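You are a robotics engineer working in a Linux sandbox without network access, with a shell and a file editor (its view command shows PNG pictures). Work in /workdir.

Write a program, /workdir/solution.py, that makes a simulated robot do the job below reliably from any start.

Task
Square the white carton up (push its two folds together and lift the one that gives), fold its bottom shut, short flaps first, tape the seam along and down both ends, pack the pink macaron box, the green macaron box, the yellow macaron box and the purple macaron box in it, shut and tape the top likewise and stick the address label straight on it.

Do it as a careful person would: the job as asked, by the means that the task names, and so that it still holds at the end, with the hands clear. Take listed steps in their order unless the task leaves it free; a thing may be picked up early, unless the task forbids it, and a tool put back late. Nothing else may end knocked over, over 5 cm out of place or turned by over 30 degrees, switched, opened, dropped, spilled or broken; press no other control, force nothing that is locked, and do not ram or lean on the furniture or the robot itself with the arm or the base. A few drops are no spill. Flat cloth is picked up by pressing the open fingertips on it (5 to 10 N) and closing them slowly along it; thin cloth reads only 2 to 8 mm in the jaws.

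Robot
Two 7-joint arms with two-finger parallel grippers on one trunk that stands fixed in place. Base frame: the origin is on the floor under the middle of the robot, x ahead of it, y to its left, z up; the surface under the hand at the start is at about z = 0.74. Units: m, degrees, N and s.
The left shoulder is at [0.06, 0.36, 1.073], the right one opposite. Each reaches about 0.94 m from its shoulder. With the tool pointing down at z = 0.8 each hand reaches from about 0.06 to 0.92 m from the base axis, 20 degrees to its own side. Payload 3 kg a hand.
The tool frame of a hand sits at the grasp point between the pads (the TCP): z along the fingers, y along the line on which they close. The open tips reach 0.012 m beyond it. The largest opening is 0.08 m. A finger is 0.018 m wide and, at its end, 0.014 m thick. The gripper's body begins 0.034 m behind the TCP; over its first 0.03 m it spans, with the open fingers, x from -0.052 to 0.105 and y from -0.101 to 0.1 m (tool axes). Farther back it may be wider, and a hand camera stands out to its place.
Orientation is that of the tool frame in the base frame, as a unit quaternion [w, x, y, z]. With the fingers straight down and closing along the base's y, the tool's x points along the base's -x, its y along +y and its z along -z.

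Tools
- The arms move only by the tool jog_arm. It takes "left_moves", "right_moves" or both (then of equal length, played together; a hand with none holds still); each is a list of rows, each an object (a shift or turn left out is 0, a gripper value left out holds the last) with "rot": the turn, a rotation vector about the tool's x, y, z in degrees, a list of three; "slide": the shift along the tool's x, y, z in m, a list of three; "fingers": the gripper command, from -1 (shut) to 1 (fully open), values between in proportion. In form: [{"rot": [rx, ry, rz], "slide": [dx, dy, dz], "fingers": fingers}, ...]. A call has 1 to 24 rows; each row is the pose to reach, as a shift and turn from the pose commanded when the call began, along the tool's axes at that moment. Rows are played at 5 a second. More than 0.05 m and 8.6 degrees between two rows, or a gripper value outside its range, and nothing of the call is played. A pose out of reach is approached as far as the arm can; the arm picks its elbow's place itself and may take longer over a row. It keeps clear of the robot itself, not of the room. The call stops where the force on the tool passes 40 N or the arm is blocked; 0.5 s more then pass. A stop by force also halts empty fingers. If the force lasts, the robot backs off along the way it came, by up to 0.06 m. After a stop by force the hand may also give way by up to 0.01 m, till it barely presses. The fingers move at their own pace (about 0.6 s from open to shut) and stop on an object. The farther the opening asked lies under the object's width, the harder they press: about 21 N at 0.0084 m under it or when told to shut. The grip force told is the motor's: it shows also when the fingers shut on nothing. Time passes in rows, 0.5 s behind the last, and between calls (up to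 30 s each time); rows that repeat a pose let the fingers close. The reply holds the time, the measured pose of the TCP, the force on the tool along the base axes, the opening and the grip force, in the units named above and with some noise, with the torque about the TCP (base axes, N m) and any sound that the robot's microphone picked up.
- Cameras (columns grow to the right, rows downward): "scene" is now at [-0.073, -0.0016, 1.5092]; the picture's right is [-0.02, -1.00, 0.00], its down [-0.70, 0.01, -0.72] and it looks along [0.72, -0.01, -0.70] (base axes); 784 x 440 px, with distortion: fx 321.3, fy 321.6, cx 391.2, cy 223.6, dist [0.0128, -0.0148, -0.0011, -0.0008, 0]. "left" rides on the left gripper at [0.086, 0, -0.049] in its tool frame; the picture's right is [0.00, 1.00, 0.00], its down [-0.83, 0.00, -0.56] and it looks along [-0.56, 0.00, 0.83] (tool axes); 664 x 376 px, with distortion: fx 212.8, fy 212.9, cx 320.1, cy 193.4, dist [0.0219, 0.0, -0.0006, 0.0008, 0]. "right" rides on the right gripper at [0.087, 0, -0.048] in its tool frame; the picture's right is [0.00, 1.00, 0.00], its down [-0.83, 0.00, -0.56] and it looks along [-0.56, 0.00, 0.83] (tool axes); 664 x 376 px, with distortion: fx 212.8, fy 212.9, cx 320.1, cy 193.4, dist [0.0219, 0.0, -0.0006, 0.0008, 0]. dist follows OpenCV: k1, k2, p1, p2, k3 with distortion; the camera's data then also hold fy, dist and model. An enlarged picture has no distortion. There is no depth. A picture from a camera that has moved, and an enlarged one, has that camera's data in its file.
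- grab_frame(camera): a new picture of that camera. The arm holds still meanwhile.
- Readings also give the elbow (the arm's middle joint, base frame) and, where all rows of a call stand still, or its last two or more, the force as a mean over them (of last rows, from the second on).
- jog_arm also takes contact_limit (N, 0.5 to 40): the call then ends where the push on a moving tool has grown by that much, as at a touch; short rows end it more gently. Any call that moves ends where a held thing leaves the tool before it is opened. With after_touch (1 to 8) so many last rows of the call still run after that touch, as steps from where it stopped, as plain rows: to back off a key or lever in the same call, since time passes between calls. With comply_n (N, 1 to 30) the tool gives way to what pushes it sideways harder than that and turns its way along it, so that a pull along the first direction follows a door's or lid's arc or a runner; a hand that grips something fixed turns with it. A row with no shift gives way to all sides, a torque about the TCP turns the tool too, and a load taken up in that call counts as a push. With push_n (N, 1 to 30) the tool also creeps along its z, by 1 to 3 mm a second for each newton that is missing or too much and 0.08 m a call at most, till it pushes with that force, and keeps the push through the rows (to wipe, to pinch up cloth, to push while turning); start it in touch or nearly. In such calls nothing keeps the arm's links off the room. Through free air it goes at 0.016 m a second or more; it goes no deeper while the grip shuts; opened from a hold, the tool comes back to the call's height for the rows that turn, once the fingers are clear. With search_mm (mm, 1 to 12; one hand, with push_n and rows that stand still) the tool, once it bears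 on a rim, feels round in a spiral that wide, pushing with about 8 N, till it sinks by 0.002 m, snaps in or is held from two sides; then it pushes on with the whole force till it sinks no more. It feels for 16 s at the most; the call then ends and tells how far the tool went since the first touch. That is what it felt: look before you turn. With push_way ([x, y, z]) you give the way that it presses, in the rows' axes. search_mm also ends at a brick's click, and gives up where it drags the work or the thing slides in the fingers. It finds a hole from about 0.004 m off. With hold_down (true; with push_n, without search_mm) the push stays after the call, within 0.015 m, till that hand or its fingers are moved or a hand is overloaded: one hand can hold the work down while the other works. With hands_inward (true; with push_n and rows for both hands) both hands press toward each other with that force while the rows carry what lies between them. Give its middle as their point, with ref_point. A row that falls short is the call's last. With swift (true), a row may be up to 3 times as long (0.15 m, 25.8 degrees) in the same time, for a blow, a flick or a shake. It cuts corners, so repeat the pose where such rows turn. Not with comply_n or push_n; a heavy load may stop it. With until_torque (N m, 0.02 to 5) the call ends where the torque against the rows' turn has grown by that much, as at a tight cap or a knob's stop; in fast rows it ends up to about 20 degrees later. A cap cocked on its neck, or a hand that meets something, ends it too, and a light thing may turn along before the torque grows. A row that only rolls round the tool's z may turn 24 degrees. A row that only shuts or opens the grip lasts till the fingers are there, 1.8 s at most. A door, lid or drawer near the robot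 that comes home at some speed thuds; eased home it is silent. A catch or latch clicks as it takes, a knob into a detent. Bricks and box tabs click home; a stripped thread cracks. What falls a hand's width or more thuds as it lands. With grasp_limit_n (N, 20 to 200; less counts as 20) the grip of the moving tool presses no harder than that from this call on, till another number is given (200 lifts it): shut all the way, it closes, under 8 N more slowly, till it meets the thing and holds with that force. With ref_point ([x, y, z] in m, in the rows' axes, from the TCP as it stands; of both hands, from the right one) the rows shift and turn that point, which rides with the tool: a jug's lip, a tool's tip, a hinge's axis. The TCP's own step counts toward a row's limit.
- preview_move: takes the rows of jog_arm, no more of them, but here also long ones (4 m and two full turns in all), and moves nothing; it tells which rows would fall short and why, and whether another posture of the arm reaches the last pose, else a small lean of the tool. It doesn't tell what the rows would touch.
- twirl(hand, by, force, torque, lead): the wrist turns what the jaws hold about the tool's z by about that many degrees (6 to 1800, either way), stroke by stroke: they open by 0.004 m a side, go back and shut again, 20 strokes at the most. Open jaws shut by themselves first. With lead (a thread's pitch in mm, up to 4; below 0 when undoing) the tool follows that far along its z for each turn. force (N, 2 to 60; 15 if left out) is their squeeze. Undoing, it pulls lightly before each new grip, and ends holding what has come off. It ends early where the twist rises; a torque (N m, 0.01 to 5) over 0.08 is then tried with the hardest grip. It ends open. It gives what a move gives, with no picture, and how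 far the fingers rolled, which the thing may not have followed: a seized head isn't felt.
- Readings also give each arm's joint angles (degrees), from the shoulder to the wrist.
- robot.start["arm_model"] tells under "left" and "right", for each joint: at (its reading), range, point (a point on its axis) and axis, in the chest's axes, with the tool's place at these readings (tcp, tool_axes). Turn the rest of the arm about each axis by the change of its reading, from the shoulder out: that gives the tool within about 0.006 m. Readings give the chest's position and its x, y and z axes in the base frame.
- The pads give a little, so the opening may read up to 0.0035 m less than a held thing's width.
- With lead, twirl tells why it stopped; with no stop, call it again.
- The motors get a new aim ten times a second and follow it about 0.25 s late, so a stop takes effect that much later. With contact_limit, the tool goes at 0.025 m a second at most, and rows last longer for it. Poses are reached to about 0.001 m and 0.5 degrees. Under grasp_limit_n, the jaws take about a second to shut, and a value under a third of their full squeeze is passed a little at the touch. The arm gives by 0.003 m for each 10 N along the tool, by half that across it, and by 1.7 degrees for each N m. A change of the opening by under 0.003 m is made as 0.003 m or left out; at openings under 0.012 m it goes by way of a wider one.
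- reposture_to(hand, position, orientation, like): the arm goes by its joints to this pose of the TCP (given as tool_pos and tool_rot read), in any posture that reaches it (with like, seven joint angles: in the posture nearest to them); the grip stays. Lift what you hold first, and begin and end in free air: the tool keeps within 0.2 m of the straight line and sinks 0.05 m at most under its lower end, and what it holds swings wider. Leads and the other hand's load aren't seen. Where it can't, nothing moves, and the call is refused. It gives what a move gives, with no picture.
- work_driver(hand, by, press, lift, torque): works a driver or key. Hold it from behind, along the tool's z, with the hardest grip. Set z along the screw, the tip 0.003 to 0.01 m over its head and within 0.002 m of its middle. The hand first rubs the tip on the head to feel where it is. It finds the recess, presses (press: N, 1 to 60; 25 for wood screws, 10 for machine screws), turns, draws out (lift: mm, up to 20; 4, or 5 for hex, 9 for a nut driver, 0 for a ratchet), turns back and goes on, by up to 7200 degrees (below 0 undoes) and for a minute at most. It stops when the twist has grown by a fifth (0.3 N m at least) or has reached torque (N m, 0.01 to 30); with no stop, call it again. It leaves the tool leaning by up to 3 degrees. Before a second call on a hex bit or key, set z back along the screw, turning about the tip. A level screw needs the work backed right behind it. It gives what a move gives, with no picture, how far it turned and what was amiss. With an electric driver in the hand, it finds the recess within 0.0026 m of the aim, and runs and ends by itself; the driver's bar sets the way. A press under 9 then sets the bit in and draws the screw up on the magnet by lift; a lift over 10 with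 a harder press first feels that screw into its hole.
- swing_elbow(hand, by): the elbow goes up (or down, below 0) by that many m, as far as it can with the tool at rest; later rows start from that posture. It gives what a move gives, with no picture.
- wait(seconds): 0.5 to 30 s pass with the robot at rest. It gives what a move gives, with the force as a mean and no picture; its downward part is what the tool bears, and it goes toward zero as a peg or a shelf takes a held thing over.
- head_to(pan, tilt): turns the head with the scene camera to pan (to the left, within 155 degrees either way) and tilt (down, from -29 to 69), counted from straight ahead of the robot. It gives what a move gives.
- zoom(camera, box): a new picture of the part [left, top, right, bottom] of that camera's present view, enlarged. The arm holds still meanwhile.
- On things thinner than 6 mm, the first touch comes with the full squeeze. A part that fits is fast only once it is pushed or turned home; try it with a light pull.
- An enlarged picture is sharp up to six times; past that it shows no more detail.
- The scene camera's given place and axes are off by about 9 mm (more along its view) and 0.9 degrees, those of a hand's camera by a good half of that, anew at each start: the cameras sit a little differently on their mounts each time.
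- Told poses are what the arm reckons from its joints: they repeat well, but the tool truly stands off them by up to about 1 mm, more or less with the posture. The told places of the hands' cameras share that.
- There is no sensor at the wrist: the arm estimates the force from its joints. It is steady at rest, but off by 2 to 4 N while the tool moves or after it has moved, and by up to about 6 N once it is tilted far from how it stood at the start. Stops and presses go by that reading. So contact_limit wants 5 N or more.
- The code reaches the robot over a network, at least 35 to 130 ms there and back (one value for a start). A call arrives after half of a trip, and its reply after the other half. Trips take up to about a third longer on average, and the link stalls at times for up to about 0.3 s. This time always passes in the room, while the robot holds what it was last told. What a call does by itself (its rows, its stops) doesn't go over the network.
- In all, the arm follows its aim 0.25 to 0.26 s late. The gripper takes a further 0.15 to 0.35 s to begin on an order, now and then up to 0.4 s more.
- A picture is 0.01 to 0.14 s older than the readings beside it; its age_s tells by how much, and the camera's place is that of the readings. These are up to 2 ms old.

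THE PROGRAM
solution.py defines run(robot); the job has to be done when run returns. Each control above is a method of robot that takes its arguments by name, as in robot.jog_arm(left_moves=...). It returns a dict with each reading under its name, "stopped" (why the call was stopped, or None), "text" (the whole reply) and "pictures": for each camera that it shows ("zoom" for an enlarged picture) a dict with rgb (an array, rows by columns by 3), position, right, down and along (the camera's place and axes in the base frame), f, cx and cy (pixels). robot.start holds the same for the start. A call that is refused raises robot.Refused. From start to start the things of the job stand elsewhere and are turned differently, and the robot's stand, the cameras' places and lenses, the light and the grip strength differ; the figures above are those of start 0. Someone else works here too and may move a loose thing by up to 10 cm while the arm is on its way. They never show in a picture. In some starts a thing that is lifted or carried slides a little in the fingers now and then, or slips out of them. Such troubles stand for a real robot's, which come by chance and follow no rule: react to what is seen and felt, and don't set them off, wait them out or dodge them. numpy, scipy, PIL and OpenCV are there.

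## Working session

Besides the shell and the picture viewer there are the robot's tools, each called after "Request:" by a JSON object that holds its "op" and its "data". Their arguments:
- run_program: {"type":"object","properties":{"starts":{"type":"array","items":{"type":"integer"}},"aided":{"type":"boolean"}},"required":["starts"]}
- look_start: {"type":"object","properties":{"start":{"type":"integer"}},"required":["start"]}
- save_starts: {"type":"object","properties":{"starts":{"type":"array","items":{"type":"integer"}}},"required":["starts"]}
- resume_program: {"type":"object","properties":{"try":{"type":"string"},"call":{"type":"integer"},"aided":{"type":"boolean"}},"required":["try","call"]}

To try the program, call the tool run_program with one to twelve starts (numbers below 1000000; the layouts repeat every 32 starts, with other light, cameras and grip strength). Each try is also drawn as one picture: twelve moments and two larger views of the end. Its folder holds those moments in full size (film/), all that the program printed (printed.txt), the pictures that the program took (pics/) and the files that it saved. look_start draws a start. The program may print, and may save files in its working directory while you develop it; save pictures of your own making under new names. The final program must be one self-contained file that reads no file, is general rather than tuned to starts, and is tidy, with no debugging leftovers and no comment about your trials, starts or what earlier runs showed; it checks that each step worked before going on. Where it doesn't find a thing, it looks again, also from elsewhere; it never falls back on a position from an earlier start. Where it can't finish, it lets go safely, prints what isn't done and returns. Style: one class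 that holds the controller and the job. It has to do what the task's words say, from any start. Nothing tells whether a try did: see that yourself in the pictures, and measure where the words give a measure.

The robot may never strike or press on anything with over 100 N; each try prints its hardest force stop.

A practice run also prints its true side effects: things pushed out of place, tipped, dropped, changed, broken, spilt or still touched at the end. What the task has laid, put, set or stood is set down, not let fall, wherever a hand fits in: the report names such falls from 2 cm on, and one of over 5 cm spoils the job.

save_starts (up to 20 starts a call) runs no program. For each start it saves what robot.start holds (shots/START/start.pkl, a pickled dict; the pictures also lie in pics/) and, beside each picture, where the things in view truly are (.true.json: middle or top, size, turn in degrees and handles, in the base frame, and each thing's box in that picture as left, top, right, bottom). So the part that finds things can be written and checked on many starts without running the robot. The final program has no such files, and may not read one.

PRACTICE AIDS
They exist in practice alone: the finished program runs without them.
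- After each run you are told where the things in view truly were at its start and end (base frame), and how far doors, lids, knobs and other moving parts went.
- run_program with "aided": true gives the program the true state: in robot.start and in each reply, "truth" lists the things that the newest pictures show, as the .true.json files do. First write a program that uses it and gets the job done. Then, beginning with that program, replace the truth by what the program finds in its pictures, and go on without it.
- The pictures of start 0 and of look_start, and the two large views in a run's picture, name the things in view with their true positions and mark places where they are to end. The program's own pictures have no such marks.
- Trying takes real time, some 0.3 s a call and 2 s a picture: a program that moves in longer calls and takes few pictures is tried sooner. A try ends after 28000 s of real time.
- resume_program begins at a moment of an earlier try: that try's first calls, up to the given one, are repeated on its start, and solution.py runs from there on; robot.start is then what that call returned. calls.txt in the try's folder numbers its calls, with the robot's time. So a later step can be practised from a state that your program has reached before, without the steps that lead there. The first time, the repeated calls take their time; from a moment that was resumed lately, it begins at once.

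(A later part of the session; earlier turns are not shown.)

Request:
{"op": "run_program", "data": {"starts": [0,2,7,10,12,13], "aided": true}}

```text
start 0: the program ran to its end; ended at 140 s after 82 calls; force stops 1, the hardest at 44 N; side effects: none; picture: runs/025_start0/film.png
truly, at the start (base frame, m): white carton middle [0.615, 0.119, 0.742], turned -71.0 degrees; pink macaron box middle [0.623, 0.31, 0.762], turned -176.0 degrees; white carton inside top [0.568, 0.103, 0.823], turned -71.0 degrees; green macaron box middle [0.604, 0.462, 0.762], turned -57.0 degrees; yellow macaron box middle [0.685, -0.491, 0.762], turned -63.0 degrees; purple macaron box middle [0.852, -0.442, 0.762], turned 114.0 degrees; address label middle [0.795, 0.37, 0.815], turned -111.0 degrees; white carton back bottom flap middle [0.575, -0.063, 0.751], turned to 0.0 degrees (shut 90.0, open 0.0); red tape gun middle [0.677, -0.237, 0.769], turned -3.0 degrees; white carton back wall middle [0.667, -0.032, 0.751], turned to 178.0 degrees (shut 90.0, open 0.0); white carton front bottom flap middle [0.524, 0.088, 0.742], turned to 0.0 degrees (shut 90.0, open 0.0); white carton left bottom flap middle [0.517, 0.123, 0.748], turned to 0.0 degrees (shut 90.0, open 0.0); white carton back top flap middle [0.758, -0.002, 0.751], turned to 0.0 degrees (shut 90.0, open 0.0); rose topped shell middle [0.62, 0.755, 0.76], turned -90.0 degrees; shell saucer middle [0.62, 0.755, 0.742], turned -90.0 degrees; white carton left wall middle [0.604, 0.152, 0.748], turned to 2.0 degrees (shut 90.0, open 0.0)
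truly, at the end (base frame, m): white carton middle [0.664, 0.148, 0.876], turned 165.0 degrees; pink macaron box middle [0.623, 0.31, 0.762], turned -176.0 degrees; white carton inside top [0.643, 0.069, 0.926], turned 165.0 degrees; green macaron box middle [0.604, 0.462, 0.762], turned -57.0 degrees; yellow macaron box middle [0.685, -0.491, 0.762], turned -63.0 degrees; purple macaron box middle [0.852, -0.442, 0.762], turned 114.0 degrees; address label middle [0.795, 0.37, 0.815], turned -111.0 degrees; white carton front bottom flap middle [0.665, 0.152, 0.973], turned to -5.2 degrees (shut 90.0, open 0.0); white carton right bottom flap middle [0.561, 0.09, 0.947], turned to 62.0 degrees (shut 90.0, open 0.0); white carton right wall middle [0.526, 0.101, 0.876], turned to 87.3 degrees (shut 90.0, open 0.0); white carton back bottom flap middle [0.614, -0.008, 0.973], turned to 0.0 degrees (shut 90.0, open 0.0); white carton left bottom flap middle [0.718, 0.05, 0.948], turned to 61.6 degrees (shut 90.0, open 0.0); white carton back wall middle [0.614, -0.008, 0.876], turned to 92.7 degrees (shut 90.0, open 0.0); white carton right top flap middle [0.526, 0.102, 0.784], turned to 0.1 degrees (shut 90.0, open 0.0); red tape gun middle [0.677, -0.237, 0.769], turned -3.0 degrees; white carton left wall middle [0.752, 0.039, 0.876], turned to 87.3 degrees (shut 90.0, open 0.0)
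truly, parts that move: white carton back bottom flap turns from 90 (shut) to 0 (open) degrees: 0 at the start, -78.3 to 15.7 on the way, 0 at the end; white carton back wall turns from 90 (shut) to 0 (open) degrees: 178 at the start, 54.5 to 178 on the way, 92.7 at the end; white carton front bottom flap turns from 90 (shut) to 0 (open) degrees: 0 at the start, -78.2 to 7.8 on the way, -5.2 at the end; white carton left bottom flap turns from 90 (shut) to 0 (open) degrees: 0 at the start, 0 to 116.2 on the way, 61.6 at the end; white carton back top flap turns from 90 (shut) to 0 (open) degrees: 0 at the start, -3.2 to 1.4 on the way, 1.3 at the end; white carton left wall turns from 90 (shut) to 0 (open) degrees: 2 at the start, 2 to 125.5 on the way, 87.3 at the end; white carton left top flap turns from 90 (shut) to 0 (open) degrees: 0 at the start, 0 to 0 on the way, 0 at the end; white carton front top flap turns from 90 (shut) to 0 (open) degrees: 0 at the start, -0.2 to 16.9 on the way, 1.1 at the end
Stopped because stopped in row 5 (left hand): the force on the tool passed its limit at 44 N (the readings are from after the stop); the commanded pose is now the measured one. Not done: tape the bottom; turn the carton upright; pack the boxes; fold the top shut; tape the top; stick the label on

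start 2: the program ran to its end; ended at 231 s after 131 calls; force stops 0; side effects: none; picture: runs/025_start2/film.png
truly, at the start (base frame, m): white carton middle [0.588, 0.138, 0.742], turned -77.0 degrees; pink macaron box middle [0.527, 0.317, 0.762], turned -11.0 degrees; white carton inside top [0.539, 0.127, 0.823], turned -77.0 degrees; green macaron box middle [0.498, 0.463, 0.762], turned -13.0 degrees; yellow macaron box middle [0.526, -0.461, 0.762], turned -39.0 degrees; purple macaron box middle [0.66, -0.462, 0.762], turned 112.0 degrees; address label middle [0.712, 0.384, 0.815], turned -105.0 degrees; white carton left bottom flap middle [0.49, 0.151, 0.748], turned to 0.0 degrees (shut 90.0, open 0.0); white carton left wall middle [0.58, 0.172, 0.748], turned to 2.0 degrees (shut 90.0, open 0.0); white carton front bottom flap middle [0.494, 0.116, 0.742], turned to 0.0 degrees (shut 90.0, open 0.0); red tape gun middle [0.665, -0.256, 0.769], turned 0.0 degrees; white carton left top flap middle [0.67, 0.193, 0.748], turned to 0.0 degrees (shut 90.0, open 0.0); white carton back wall middle [0.624, -0.018, 0.751], turned to 178.0 degrees (shut 90.0, open 0.0); white carton front top flap middle [0.681, 0.16, 0.742], turned to 0.0 degrees (shut 90.0, open 0.0); white carton back bottom flap middle [0.531, -0.04, 0.751], turned to 0.0 degrees (shut 90.0, open 0.0); label feeder middle [0.737, 0.378, 0.777], turned -105.0 degrees
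truly, at the end (base frame, m): white carton middle [0.553, 0.103, 0.797], turned -8.0 degrees; pink macaron box middle [0.527, 0.317, 0.762], turned -11.0 degrees; white carton inside top [0.542, 0.022, 0.748], turned -8.0 degrees; green macaron box middle [0.498, 0.463, 0.762], turned -13.0 degrees; yellow macaron box middle [0.526, -0.461, 0.762], turned -39.0 degrees; purple macaron box middle [0.66, -0.462, 0.762], turned 112.0 degrees; address label middle [0.712, 0.384, 0.815], turned -105.0 degrees; white carton front top flap middle [0.553, 0.102, 0.894], turned to 1.2 degrees (shut 90.0, open 0.0); white carton back top flap middle [0.538, -0.059, 0.894], turned to 1.1 degrees (shut 90.0, open 0.0); white carton left top flap middle [0.43, 0.037, 0.89], turned to 0.0 degrees (shut 90.0, open 0.0); white carton right top flap middle [0.661, 0.006, 0.89], turned to 0.0 degrees (shut 90.0, open 0.0); red tape gun middle [0.665, -0.254, 0.769], turned 0.0 degrees; white carton back wall middle [0.538, -0.06, 0.797], turned to 92.4 degrees (shut 90.0, open 0.0); label feeder middle [0.737, 0.378, 0.777], turned -105.0 degrees; white carton left wall middle [0.43, 0.037, 0.797], turned to 87.6 degrees (shut 90.0, open 0.0); white carton front bottom flap middle [0.548, 0.063, 0.742], turned to 90.1 degrees (shut 90.0, open 0.0)
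truly, parts that move: white carton left bottom flap turns from 90 (shut) to 0 (open) degrees: 0 at the start, 0 to 115.1 on the way, 89.8 at the end; white carton left wall turns from 90 (shut) to 0 (open) degrees: 2 at the start, 2 to 125.3 on the way, 87.6 at the end; white carton front bottom flap turns from 90 (shut) to 0 (open) degrees: 0 at the start, -78.1 to 90.2 on the way, 90.1 at the end; white carton left top flap turns from 90 (shut) to 0 (open) degrees: 0 at the start, 0 to 0 on the way, 0 at the end; white carton back wall turns from 90 (shut) to 0 (open) degrees: 178 at the start, 54.6 to 178 on the way, 92.4 at the end; white carton front top flap turns from 90 (shut) to 0 (open) degrees: 0 at the start, -0.3 to 1.6 on the way, 1.2 at the end; white carton back bottom flap turns from 90 (shut) to 0 (open) degrees: 0 at the start, -79.3 to 90.2 on the way, 90 at the end; white carton right bottom flap turns from 90 (shut) to 0 (open) degrees: -0 at the start, -0 to 117.6 on the way, 89.8 at the end
Stopped because the carton does not stand on its bottom. Not done: turn the carton upright; pack the boxes; fold the top shut; tape the top; stick the label on

start 7: the program ran to its end; ended at 243 s after 131 calls; force stops 0; side effects: none; picture: runs/025_start7/film.png
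truly, at the start (base frame, m): white carton middle [0.601, 0.049, 0.742], turned -70.0 degrees; pink macaron box middle [0.585, 0.241, 0.762], turned 14.0 degrees; white carton inside top [0.554, 0.032, 0.823], turned -70.0 degrees; green macaron box middle [0.658, 0.39, 0.762], turned -125.0 degrees; yellow macaron box middle [0.55, -0.47, 0.762], turned -67.0 degrees; purple macaron box middle [0.719, -0.553, 0.762], turned 176.0 degrees; address label middle [0.789, 0.334, 0.815], turned -111.0 degrees; white carton left top flap middle [0.676, 0.114, 0.748], turned to 0.0 degrees (shut 90.0, open 0.0); white carton left wall middle [0.589, 0.082, 0.748], turned to 2.0 degrees (shut 90.0, open 0.0); label feeder middle [0.814, 0.324, 0.777], turned -111.0 degrees; white carton front top flap middle [0.692, 0.082, 0.742], turned to 0.0 degrees (shut 90.0, open 0.0); white carton left bottom flap middle [0.502, 0.05, 0.748], turned to 0.0 degrees (shut 90.0, open 0.0); red tape gun middle [0.646, -0.286, 0.769], turned -5.0 degrees; white carton back bottom flap middle [0.565, -0.134, 0.751], turned to 0.0 degrees (shut 90.0, open 0.0); white carton front bottom flap middle [0.511, 0.016, 0.742], turned to 0.0 degrees (shut 90.0, open 0.0); white carton back wall middle [0.656, -0.101, 0.751], turned to 178.0 degrees (shut 90.0, open 0.0)
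truly, at the end (base frame, m): white carton middle [0.565, 0.1, 0.797], turned -9.0 degrees; pink macaron box middle [0.585, 0.241, 0.762], turned 14.0 degrees; white carton inside top [0.552, 0.02, 0.748], turned -9.0 degrees; green macaron box middle [0.658, 0.39, 0.762], turned -125.0 degrees; yellow macaron box middle [0.55, -0.47, 0.762], turned -67.0 degrees; purple macaron box middle [0.719, -0.553, 0.762], turned 176.0 degrees; address label middle [0.789, 0.334, 0.815], turned -111.0 degrees; white carton front top flap middle [0.565, 0.1, 0.894], turned to 1.1 degrees (shut 90.0, open 0.0); white carton back top flap middle [0.546, -0.062, 0.894], turned to 0.8 degrees (shut 90.0, open 0.0); white carton left top flap middle [0.44, 0.037, 0.89], turned to 0.0 degrees (shut 90.0, open 0.0); red tape gun middle [0.647, -0.285, 0.769], turned -5.0 degrees; white carton right top flap middle [0.671, 0.001, 0.89], turned to 0.1 degrees (shut 90.0, open 0.0); white carton back wall middle [0.546, -0.062, 0.797], turned to 92.4 degrees (shut 90.0, open 0.0); white carton left wall middle [0.44, 0.037, 0.797], turned to 87.6 degrees (shut 90.0, open 0.0); white carton front bottom flap middle [0.559, 0.06, 0.742], turned to 90.2 degrees (shut 90.0, open 0.0)
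truly, parts that move: white carton left top flap turns from 90 (shut) to 0 (open) degrees: 0 at the start, 0 to 0 on the way, 0 at the end; white carton left wall turns from 90 (shut) to 0 (open) degrees: 2 at the start, 2 to 126.3 on the way, 87.6 at the end; white carton front top flap turns from 90 (shut) to 0 (open) degrees: 0 at the start, -0.2 to 1.6 on the way, 1.1 at the end; white carton left bottom flap turns from 90 (shut) to 0 (open) degrees: 0 at the start, 0 to 117.5 on the way, 89.9 at the end; white carton back bottom flap turns from 90 (shut) to 0 (open) degrees: 0 at the start, -78.3 to 90.3 on the way, 90 at the end; white carton front bottom flap turns from 90 (shut) to 0 (open) degrees: 0 at the start, -78.5 to 90.3 on the way, 90.2 at the end; white carton back wall turns from 90 (shut) to 0 (open) degrees: 178 at the start, 53.7 to 178 on the way, 92.4 at the end; white carton right bottom flap turns from 90 (shut) to 0 (open) degrees: -0 at the start, -0 to 116.2 on the way, 89.9 at the end
Stopped because the carton does not stand on its bottom. Not done: turn the carton upright; pack the boxes; fold the top shut; tape the top; stick the label on

start 10: the program ran to its end; ended at 257 s after 140 calls; force stops 0; side effects: none; picture: runs/025_start10/film.png
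truly, at the start (base frame, m): white carton middle [0.645, 0.18, 0.742], turned -90.0 degrees; pink macaron box middle [0.64, 0.382, 0.762], turned -63.0 degrees; white carton inside top [0.595, 0.18, 0.823], turned -90.0 degrees; green macaron box middle [0.566, 0.515, 0.762], turned -15.0 degrees; yellow macaron box middle [0.591, -0.398, 0.762], turned 63.0 degrees; purple macaron box middle [0.851, -0.033, 0.762], turned -86.0 degrees; address label middle [0.755, 0.4, 0.815], turned -90.0 degrees; white carton back bottom flap middle [0.549, 0.02, 0.751], turned to 0.0 degrees (shut 90.0, open 0.0); white carton back wall middle [0.645, 0.02, 0.751], turned to 178.0 degrees (shut 90.0, open 0.0); white carton left bottom flap middle [0.553, 0.215, 0.748], turned to 0.0 degrees (shut 90.0, open 0.0); red tape gun middle [0.664, -0.201, 0.769], turned 2.0 degrees; label feeder middle [0.781, 0.4, 0.777], turned -90.0 degrees; white carton left wall middle [0.645, 0.215, 0.748], turned to 2.0 degrees (shut 90.0, open 0.0); white carton front bottom flap middle [0.549, 0.18, 0.742], turned to 0.0 degrees (shut 90.0, open 0.0); white carton back top flap middle [0.741, 0.02, 0.751], turned to 0.0 degrees (shut 90.0, open 0.0); white carton left top flap middle [0.737, 0.215, 0.748], turned to 0.0 degrees (shut 90.0, open 0.0)
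truly, at the end (base frame, m): white carton middle [0.562, 0.109, 0.797], turned -7.0 degrees; pink macaron box middle [0.64, 0.382, 0.762], turned -63.0 degrees; white carton inside top [0.551, 0.028, 0.748], turned -7.0 degrees; green macaron box middle [0.566, 0.515, 0.762], turned -15.0 degrees; yellow macaron box middle [0.591, -0.398, 0.762], turned 63.0 degrees; purple macaron box middle [0.78, -0.38, 0.762], turned -86.0 degrees; address label middle [0.755, 0.4, 0.815], turned -90.0 degrees; white carton front top flap middle [0.562, 0.108, 0.894], turned to 0.7 degrees (shut 90.0, open 0.0); white carton back top flap middle [0.548, -0.054, 0.894], turned to 0.9 degrees (shut 90.0, open 0.0); white carton left top flap middle [0.439, 0.042, 0.89], turned to 0.0 degrees (shut 90.0, open 0.0); white carton right top flap middle [0.671, 0.013, 0.89], turned to -0.0 degrees (shut 90.0, open 0.0); red tape gun middle [0.665, -0.199, 0.769], turned 2.0 degrees; white carton back wall middle [0.548, -0.054, 0.797], turned to 92.4 degrees (shut 90.0, open 0.0); white carton left wall middle [0.439, 0.042, 0.797], turned to 87.6 degrees (shut 90.0, open 0.0); white carton front bottom flap middle [0.557, 0.068, 0.742], turned to 90.1 degrees (shut 90.0, open 0.0); label feeder middle [0.781, 0.4, 0.777], turned -90.0 degrees
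truly, parts that move: white carton back bottom flap turns from 90 (shut) to 0 (open) degrees: 0 at the start, -79.2 to 90.4 on the way, 90 at the end; white carton back wall turns from 90 (shut) to 0 (open) degrees: 178 at the start, 53.6 to 178 on the way, 92.4 at the end; white carton left bottom flap turns from 90 (shut) to 0 (open) degrees: 0 at the start, 0 to 120.8 on the way, 89.9 at the end; white carton left wall turns from 90 (shut) to 0 (open) degrees: 2 at the start, 2 to 126.4 on the way, 87.6 at the end; white carton front bottom flap turns from 90 (shut) to 0 (open) degrees: 0 at the start, -78.5 to 90.3 on the way, 90.1 at the end; white carton back top flap turns from 90 (shut) to 0 (open) degrees: 0 at the start, 0 to 2.7 on the way, 0.9 at the end; white carton left top flap turns from 90 (shut) to 0 (open) degrees: 0 at the start, 0 to 0 on the way, 0 at the end; white carton front top flap turns from 90 (shut) to 0 (open) degrees: 0 at the start, -0.2 to 1.4 on the way, 0.7 at the end
Stopped because the carton does not stand on its bottom. Not done: turn the carton upright; pack the boxes; fold the top shut; tape the top; stick the label on

start 12: the program ran to its end; ended at 244 s after 130 calls; force stops 0; side effects: none; picture: runs/025_start12/film.png
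truly, at the start (base frame, m): white carton middle [0.64, 0.111, 0.742], turned -92.0 degrees; pink macaron box middle [0.496, 0.338, 0.762], turned 34.0 degrees; white carton inside top [0.59, 0.113, 0.823], turned -92.0 degrees; green macaron box middle [0.671, 0.499, 0.762], turned 156.0 degrees; yellow macaron box middle [0.539, -0.418, 0.762], turned -178.0 degrees; purple macaron box middle [0.859, -0.394, 0.762], turned -66.0 degrees; address label middle [0.703, 0.334, 0.815], turned -100.0 degrees; white carton left bottom flap middle [0.549, 0.15, 0.748], turned to 0.0 degrees (shut 90.0, open 0.0); white carton front bottom flap middle [0.543, 0.115, 0.742], turned to 0.0 degrees (shut 90.0, open 0.0); red tape gun middle [0.608, -0.247, 0.769], turned -2.0 degrees; white carton left wall middle [0.641, 0.146, 0.748], turned to 2.0 degrees (shut 90.0, open 0.0); label feeder middle [0.729, 0.329, 0.777], turned -100.0 degrees; white carton back bottom flap middle [0.538, -0.045, 0.751], turned to 0.0 degrees (shut 90.0, open 0.0); white carton back wall middle [0.634, -0.049, 0.751], turned to 178.0 degrees (shut 90.0, open 0.0); white carton left top flap middle [0.733, 0.143, 0.748], turned to 0.0 degrees (shut 90.0, open 0.0); white carton front top flap middle [0.736, 0.107, 0.742], turned to 0.0 degrees (shut 90.0, open 0.0)
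truly, at the end (base frame, m): white carton middle [0.562, 0.101, 0.797], turned -8.0 degrees; pink macaron box middle [0.496, 0.338, 0.762], turned 34.0 degrees; white carton inside top [0.55, 0.02, 0.748], turned -8.0 degrees; green macaron box middle [0.671, 0.499, 0.762], turned 156.0 degrees; yellow macaron box middle [0.539, -0.418, 0.762], turned -178.0 degrees; purple macaron box middle [0.859, -0.394, 0.762], turned -66.0 degrees; address label middle [0.703, 0.334, 0.815], turned -100.0 degrees; white carton front top flap middle [0.562, 0.1, 0.894], turned to 1.1 degrees (shut 90.0, open 0.0); white carton back top flap middle [0.543, -0.06, 0.894], turned to 1.2 degrees (shut 90.0, open 0.0); white carton left top flap middle [0.437, 0.036, 0.89], turned to 0.0 degrees (shut 90.0, open 0.0); red tape gun middle [0.609, -0.246, 0.769], turned -2.0 degrees; white carton right top flap middle [0.668, 0.004, 0.89], turned to 0.0 degrees (shut 90.0, open 0.0); white carton back wall middle [0.543, -0.061, 0.797], turned to 91.6 degrees (shut 90.0, open 0.0); label feeder middle [0.729, 0.329, 0.777], turned -100.0 degrees; white carton left wall middle [0.437, 0.036, 0.797], turned to 88.4 degrees (shut 90.0, open 0.0); white carton front bottom flap middle [0.556, 0.061, 0.742], turned to 90.2 degrees (shut 90.0, open 0.0)
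truly, parts that move: white carton left bottom flap turns from 90 (shut) to 0 (open) degrees: 0 at the start, 0 to 116.6 on the way, 89.9 at the end; white carton front bottom flap turns from 90 (shut) to 0 (open) degrees: 0 at the start, -78.5 to 90.3 on the way, 90.2 at the end; white carton left wall turns from 90 (shut) to 0 (open) degrees: 2 at the start, 2 to 126.5 on the way, 88.4 at the end; white carton back bottom flap turns from 90 (shut) to 0 (open) degrees: 0 at the start, -78.4 to 90.3 on the way, 90 at the end; white carton back wall turns from 90 (shut) to 0 (open) degrees: 178 at the start, 53.5 to 178 on the way, 91.6 at the end; white carton left top flap turns from 90 (shut) to 0 (open) degrees: 0 at the start, 0 to 0 on the way, 0 at the end; white carton front top flap turns from 90 (shut) to 0 (open) degrees: 0 at the start, -0.2 to 1.7 on the way, 1.1 at the end; white carton right bottom flap turns from 90 (shut) to 0 (open) degrees: -0 at the start, -0 to 116.6 on the way, 89.9 at the end
Stopped because the carton does not stand on its bottom. Not done: turn the carton upright; pack the boxes; fold the top shut; tape the top; stick the label on

start 13: the program ran to its end; ended at 164 s after 93 calls; force stops 2, the hardest at 55 N; side effects: none; picture: runs/025_start13/film.png
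truly, at the start (base frame, m): white carton middle [0.695, 0.13, 0.742], turned -90.0 degrees; pink macaron box middle [0.796, 0.456, 0.762], turned -3.0 degrees; white carton inside top [0.645, 0.13, 0.823], turned -90.0 degrees; green macaron box middle [0.658, 0.355, 0.762], turned -176.0 degrees; yellow macaron box middle [0.835, -0.44, 0.762], turned -38.0 degrees; purple macaron box middle [0.728, -0.408, 0.762], turned 88.0 degrees; address label middle [0.805, 0.35, 0.815], turned -90.0 degrees; red tape gun middle [0.714, -0.251, 0.769], turned 2.0 degrees; white carton right bottom flap middle [0.603, -0.065, 0.745], turned to -0.0 degrees (shut 90.0, open 0.0); white carton back bottom flap middle [0.599, -0.03, 0.751], turned to 0.0 degrees (shut 90.0, open 0.0); white carton left bottom flap middle [0.602, 0.165, 0.748], turned to 0.0 degrees (shut 90.0, open 0.0); white carton right wall middle [0.695, -0.065, 0.745], turned to 2.0 degrees (shut 90.0, open 0.0); white carton back wall middle [0.695, -0.03, 0.751], turned to 178.0 degrees (shut 90.0, open 0.0); white carton front bottom flap middle [0.599, 0.13, 0.742], turned to 0.0 degrees (shut 90.0, open 0.0); white carton left wall middle [0.695, 0.165, 0.748], turned to 2.0 degrees (shut 90.0, open 0.0); white carton back top flap middle [0.791, -0.03, 0.751], turned to 0.0 degrees (shut 90.0, open 0.0)
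truly, at the end (base frame, m): white carton middle [0.616, 0.1, 0.876], turned 164.0 degrees; pink macaron box middle [0.796, 0.456, 0.762], turned -3.0 degrees; white carton inside top [0.594, 0.022, 0.926], turned 164.0 degrees; green macaron box middle [0.658, 0.355, 0.762], turned -176.0 degrees; yellow macaron box middle [0.835, -0.44, 0.762], turned -38.0 degrees; purple macaron box middle [0.728, -0.408, 0.762], turned 88.0 degrees; address label middle [0.805, 0.35, 0.815], turned -90.0 degrees; white carton front bottom flap middle [0.607, 0.069, 0.957], turned to 52.8 degrees (shut 90.0, open 0.0); white carton back bottom flap middle [0.574, -0.024, 0.957], turned to 52.7 degrees (shut 90.0, open 0.0); white carton right bottom flap middle [0.517, 0.042, 0.929], turned to 88.8 degrees (shut 90.0, open 0.0); white carton back wall middle [0.565, -0.055, 0.876], turned to 92.2 degrees (shut 90.0, open 0.0); white carton right wall middle [0.478, 0.055, 0.876], turned to 87.8 degrees (shut 90.0, open 0.0); white carton left bottom flap middle [0.664, 0.003, 0.929], turned to 88.8 degrees (shut 90.0, open 0.0); white carton front top flap middle [0.616, 0.1, 0.78], turned to 1.0 degrees (shut 90.0, open 0.0); white carton left wall middle [0.703, -0.01, 0.876], turned to 87.8 degrees (shut 90.0, open 0.0); red tape gun middle [0.715, -0.248, 0.769], turned 1.0 degrees
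truly, parts that move: white carton right bottom flap turns from 90 (shut) to 0 (open) degrees: -0 at the start, -0 to 115.7 on the way, 88.8 at the end; white carton back bottom flap turns from 90 (shut) to 0 (open) degrees: 0 at the start, -78.9 to 90 on the way, 52.7 at the end; white carton left bottom flap turns from 90 (shut) to 0 (open) degrees: 0 at the start, 0 to 118.8 on the way, 88.8 at the end; white carton right wall turns from 90 (shut) to 0 (open) degrees: 2 at the start, 2 to 126.5 on the way, 87.8 at the end; white carton back wall turns from 90 (shut) to 0 (open) degrees: 178 at the start, 53.5 to 178 on the way, 92.2 at the end; white carton front bottom flap turns from 90 (shut) to 0 (open) degrees: 0 at the start, -78.7 to 90 on the way, 52.8 at the end; white carton left wall turns from 90 (shut) to 0 (open) degrees: 2 at the start, 2 to 126.5 on the way, 87.8 at the end; white carton back top flap turns from 90 (shut) to 0 (open) degrees: 0 at the start, 0 to 2.7 on the way, 2.3 at the end
Stopped because stopped in row 2 (right hand): the force on the tool passed its limit at 40 N (the readings are from after the stop); the commanded pose is now the measured one. Not done: tape the bottom; turn the carton upright; pack the boxes; fold the top shut; tape the top; stick the label on
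```

```bash
cd /workdir; ls dev runs | head -120
```

```text
dev:
core.py
ctl.py
dbg.py
dry.py
dry2.py
dryall.sh
e1.py
e10.py
e11.py
e12.py
e13.py
e14.py
e15.py
e16.py
e17.py
e18.py
e2.py
e3.py
e4.py
e5.py
e6.py
e7.py
e8.py
e9.py
head.py
ik.py
job.py
lay.py
ld.py
mk.py
mk.sh
mont.py
pr.sh
see0.py
t1.py
t2.py
t3.py

runs:
002_start12
003_start12
004_start12
005_start12
006_start12
007_start12
008_start12
008_start3
008_start6
010_start108
010_start12
010_start44
010_start76
011_start108
011_start12
011_start140
011_start44
011_start76
012_start76
013_start12
014_start76
015_start76
016_start76
017_start76
018_start76
019_start76
020_start76
021_start76
022_start76
023_start76
024_start76
025_start0
025_start10
025_start12
025_start13
025_start2
025_start7
```

```bash
cd /workdir/dev; cat head.py ctl.py see0.py
```

```text
"""Squares a flat carton up, tapes its bottom, packs four macaron boxes, tapes its top and labels it."""
import re

import cv2
import numpy as np
from scipy.optimize import least_squares
from scipy.spatial.transform import Rotation

LEFT, RIGHT = HANDS = 'left', 'right'
SIDE = {LEFT: 1, RIGHT: -1}
X, Y, Z = np.eye(3)

TABLE = 0.74
TIP, FINGER = 0.012, 0.009  # a fingertip's reach beyond the TCP, and half of its width
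PARK_JOINTS = [5, -14, 0, 125, 8, 67, -87]

# The carton: panels from crease to crease, and where the flaps hinge when it stands.
LENGTH, WIDTH, HEIGHT, CARD, FLAP = 0.23, 0.16, 0.111, 0.0035, 0.0818
END_HINGE, SIDE_HINGE = (LENGTH + CARD) / 2, (WIDTH + CARD) / 2
RIM_BOTTOM_UP, RIM_UPRIGHT = TABLE + 0.1915, TABLE + 0.1128

BOX = np.array([0.138, 0.047, 0.045])
BOXES = 'pink', 'green', 'yellow', 'purple'

# The tape gun's own axes: to its nose, to its blade's side, and along the axle of its roll.
GUN_GRIP = np.array([-0.04, -0.0165, -0.001])
GUN_ROLLER, ROLLER_RADIUS = np.array([0.1415, -0.0505, 0.0]), 0.0127
GUN_LEVEL = TABLE + 0.029

LABEL_LENGTH, LABEL_WIDTH, LABEL_LEVEL = 0.114, 0.076, TABLE + 0.075


def vec(*parts):
    return np.array(parts, float)


def unit(v):
    return v / np.linalg.norm(v)


def sin(degrees):
    return np.sin(np.radians(degrees))


def cos(degrees):
    return np.cos(np.radians(degrees))


def heading(degrees):
    return vec(cos(degrees), sin(degrees), 0)


def azimuth(v):
    return np.degrees(np.arctan2(v[1], v[0]))


def wrap(degrees, period=360):
    return (degrees + period / 2) % period - period / 2


def turn(axis, degrees):
    return Rotation.from_rotvec(unit(axis) * np.radians(degrees)).as_matrix()


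def turn_between(first, second):
    """The rotation vector, in degrees and in the first frame's axes, that leads to the second frame."""
    return np.degrees(Rotation.from_matrix(first.T @ second).as_rotvec())


def tool_axes(fingers, camera):
    """Tool axes with the fingers pointing one way and the hand's camera towards another."""
    z = unit(fingers)
    y = unit(np.cross(z, camera))
    return np.column_stack([np.cross(y, z), y, z])


def leaning(outward, degrees):
    """Tool axes that point down, with the wrist leaning outward and the camera on that side."""
    return tool_axes(-Z * cos(degrees) - outward * sin(degrees), outward)


def rectangle_gap(points, centre, yaw, half):
    """How far the nearest of the points lies outside a rectangle on the table; negative inside."""
    local = np.abs((points - centre) @ turn(Z, yaw))[:, :2] - half
    return (np.linalg.norm(np.maximum(local, 0), axis=1) + np.minimum(local.max(axis=1), 0)).min()


def outline(centre, yaw, half):
    """Points all round a rectangle on the table."""
    steps = np.linspace(-1, 1, 15)
    ring = [(u, v, 0) for s in steps for u, v in ((s, -1), (s, 1), (-1, s), (1, s))]
    return centre + (np.array(ring) * [*half, 0]) @ turn(Z, yaw).T


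class Packer:
    """The controller of both arms and the packing job."""

    def __init__(self, robot):
        self.robot = robot
        self.readings = robot.start
        self.aim = {hand: self.measured(hand) for hand in HANDS}
        self.sounds = []
        self.things = {}  # name: (centre, yaw) as last seen
        self.table_edge, self.table_back = None, None  # how far the bare table reaches along x
        self.centre, self.yaw, self.rim = None, None, RIM_BOTTOM_UP  # the standing carton
        self.unpacked = list(BOXES)
        self.gun_home = None  # set while the right hand holds the gun
        self.gun_in_tool = None
        self.set_up_cameras()

    # ------------------------------------------------------------------ controller

    def call(self, control, **arguments):
        reply = getattr(self.robot, control)(**arguments)
        if 'left_tool_pos' in reply:
            self.readings = reply
        self.sounds += re.findall(r'heard:(.*)', reply['text'])
        return reply

    def heard(self, sound):
        return any(sound in line for line in self.sounds)

    def measured(self, hand):
        w, x, y, z = self.readings[hand + '_tool_rot']
        return vec(*self.readings[hand + '_tool_pos']), Rotation.from_quat([x, y, z, w]).as_matrix()

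    def opening(self, hand):
        return self.readings[hand + '_opening']

    def force(self, hand):
        return vec(*self.readings[hand + '_contact_force'])

    @staticmethod
    def require(condition, trouble):
        if not condition:
            raise RuntimeError(trouble)

    def interpolate(self, ways, speed, spin):
        """Rows of (position, axes, opening) that take the hands through their waypoints in step."""
        rows = {hand: [] for hand in ways}
        last = {hand: self.aim[hand] for hand in ways}
        for index in range(max(map(len, ways.values()))):
            legs, count = {}, 1
            for hand, way in ways.items():
                position, axes, opening = (*way[min(index, len(way) - 1)], None)[:3]
                shift, twist = position - last[hand][0], turn_between(last[hand][1], axes)
                legs[hand] = (*last[hand], shift, np.radians(twist), opening)
                last[hand] = position, axes
                seconds = max(np.linalg.norm(shift) / speed, np.linalg.norm(twist) / spin)
                count = max(count, int(np.ceil(5 * seconds - 1e-6)))
            for hand, (position, axes, shift, twist, opening) in legs.items():
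                rows[hand] += [(position + shift * part, axes @ Rotation.from_rotvec(twist * part).as_matrix(), opening)
                               for part in np.arange(1, count + 1) / count]
        return rows

    def jog_row(self, hand, position, axes, opening):
        origin, base = self.aim[hand]
        row = {'slide': (base.T @ (position - origin)).tolist(), 'rot': turn_between(base, axes).tolist()}
        if opening is not None:
            row['fingers'] = float(np.clip(opening / 0.04 - 1, -1, 1))
        return row

    def move(self, left=(), right=(), speed=0.22, spin=41, hold=0.0, may_stop=False, **options):
        """Moves through waypoints (position, axes[, opening]); tells whether the last one was reached."""
        ways = {hand: way for hand, way in zip(HANDS, (left, right)) if len(way)}
        rows = {hand: way + way[-1:] * round(5 * hold) for hand, way in self.interpolate(ways, speed, spin).items()}
        for first in range(0, max(map(len, rows.values())), 24):
            part = {hand: way[first:first + 24] for hand, way in rows.items()}
            moves = {hand + '_moves': [self.jog_row(hand, *row) for row in way] for hand, way in part.items()}
            trouble = self.call('jog_arm', **moves, **options)['stopped']
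            for hand, way in part.items():
                position, axes = self.measured(hand)
                self.aim[hand] = way[-1][:2]
                if np.linalg.norm(position - way[-1][0]) > 0.02 or np.linalg.norm(turn_between(axes, way[-1][1])) > 8:
                    trouble = trouble or f'the {hand} hand fell short of its goal'
            if trouble:
                self.aim = {hand: self.measured(hand) for hand in HANDS}
                self.require(may_stop, trouble)
                return False
        return True

    def move_one(self, hand, *way, **options):
        return self.move(**{hand: way}, **options)

    def move_both(self, pairs, **options):
        return self.move([pair[0] for pair in pairs], [pair[1] for pair in pairs], **options)

    def shifted(self, hand, shift, opening=None):
        position, axes = self.aim[hand]
        return position + shift, axes, opening

    def set_fingers(self, hand, opening, **options):
        return self.move_one(hand, self.shifted(hand, 0, opening), **options)

    @staticmethod
    def park_pose(hand):
        return vec(0.54, 0.28 * SIDE[hand], TABLE + 0.39), leaning(Y * SIDE[hand], 10), 0.08

    def park(self, *hands):
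        """Takes hands up and aside, where they hide nothing, look at the table's middle and sit well."""
        hands = hands or HANDS
        ways = {}
        for hand in hands:
            position, axes = self.aim[hand]
            ways[hand] = [self.shifted(hand, Z * max(0, self.rim + 0.13 - position[2]))]
            if np.linalg.norm(turn_between(axes, self.park_pose(hand)[1])) < 115:
                ways[hand].append(self.park_pose(hand))
        self.move(**ways, may_stop=True)
        for hand in hands:
            position, axes, _ = self.park_pose(hand)
            cramped = np.abs(vec(*self.readings[hand + '_joint angles']) - PARK_JOINTS).max() > 25
            if cramped or np.linalg.norm(self.aim[hand][0] - position) > 0.005:
                x, y, z, w = Rotation.from_matrix(axes).as_quat().tolist()
                self.call('reposture_to', hand=hand, position=position.tolist(), orientation=[w, x, y, z], like=PARK_JOINTS)
                self.aim[hand] = self.measured(hand)

    # ------------------------------------------------------------------ cameras

    def set_up_cameras(self):
        """Notes how each camera sits: on its hand's tool frame, or in the base frame."""
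        self.mounts = {}
        for camera, view in self.robot.start['pictures'].items():
            origin, base = self.carrier(camera)
            axes = np.column_stack([view['right'], view['down'], view['along']])
            self.mounts[camera] = dict(place=base.T @ (view['position'] - origin), axes=base.T @ axes, f=view['f'],
                                       middle=vec(view['cx'], view['cy']), size=vec(*view['rgb'].shape[1::-1]))

    def carrier(self, camera):
        return self.measured(camera) if camera in HANDS else (np.zeros(3), np.eye(3))

    def picture(self, camera, points=None):
        """An undistorted picture, enlarged on the given points."""
        mount, (origin, base) = self.mounts[camera], self.carrier(camera)
        low, high = np.zeros(2), mount['size']
        if points is not None:
            local = ((points - origin) @ base - mount['place']) @ mount['axes']
            pixels = mount['f'] * local[:, :2] / np.maximum(local[:, 2:], 0.01) + mount['middle']
            low = np.clip(pixels.min(axis=0), 0, mount['size'] - 60)
            high = np.clip(pixels.max(axis=0), low + 60, mount['size'])
        view = self.call('zoom', camera=camera, box=[int(edge) for edge in (*low, *high)])['pictures']['zoom']
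        return dict(view, camera=camera, carrier=self.carrier(camera))
```

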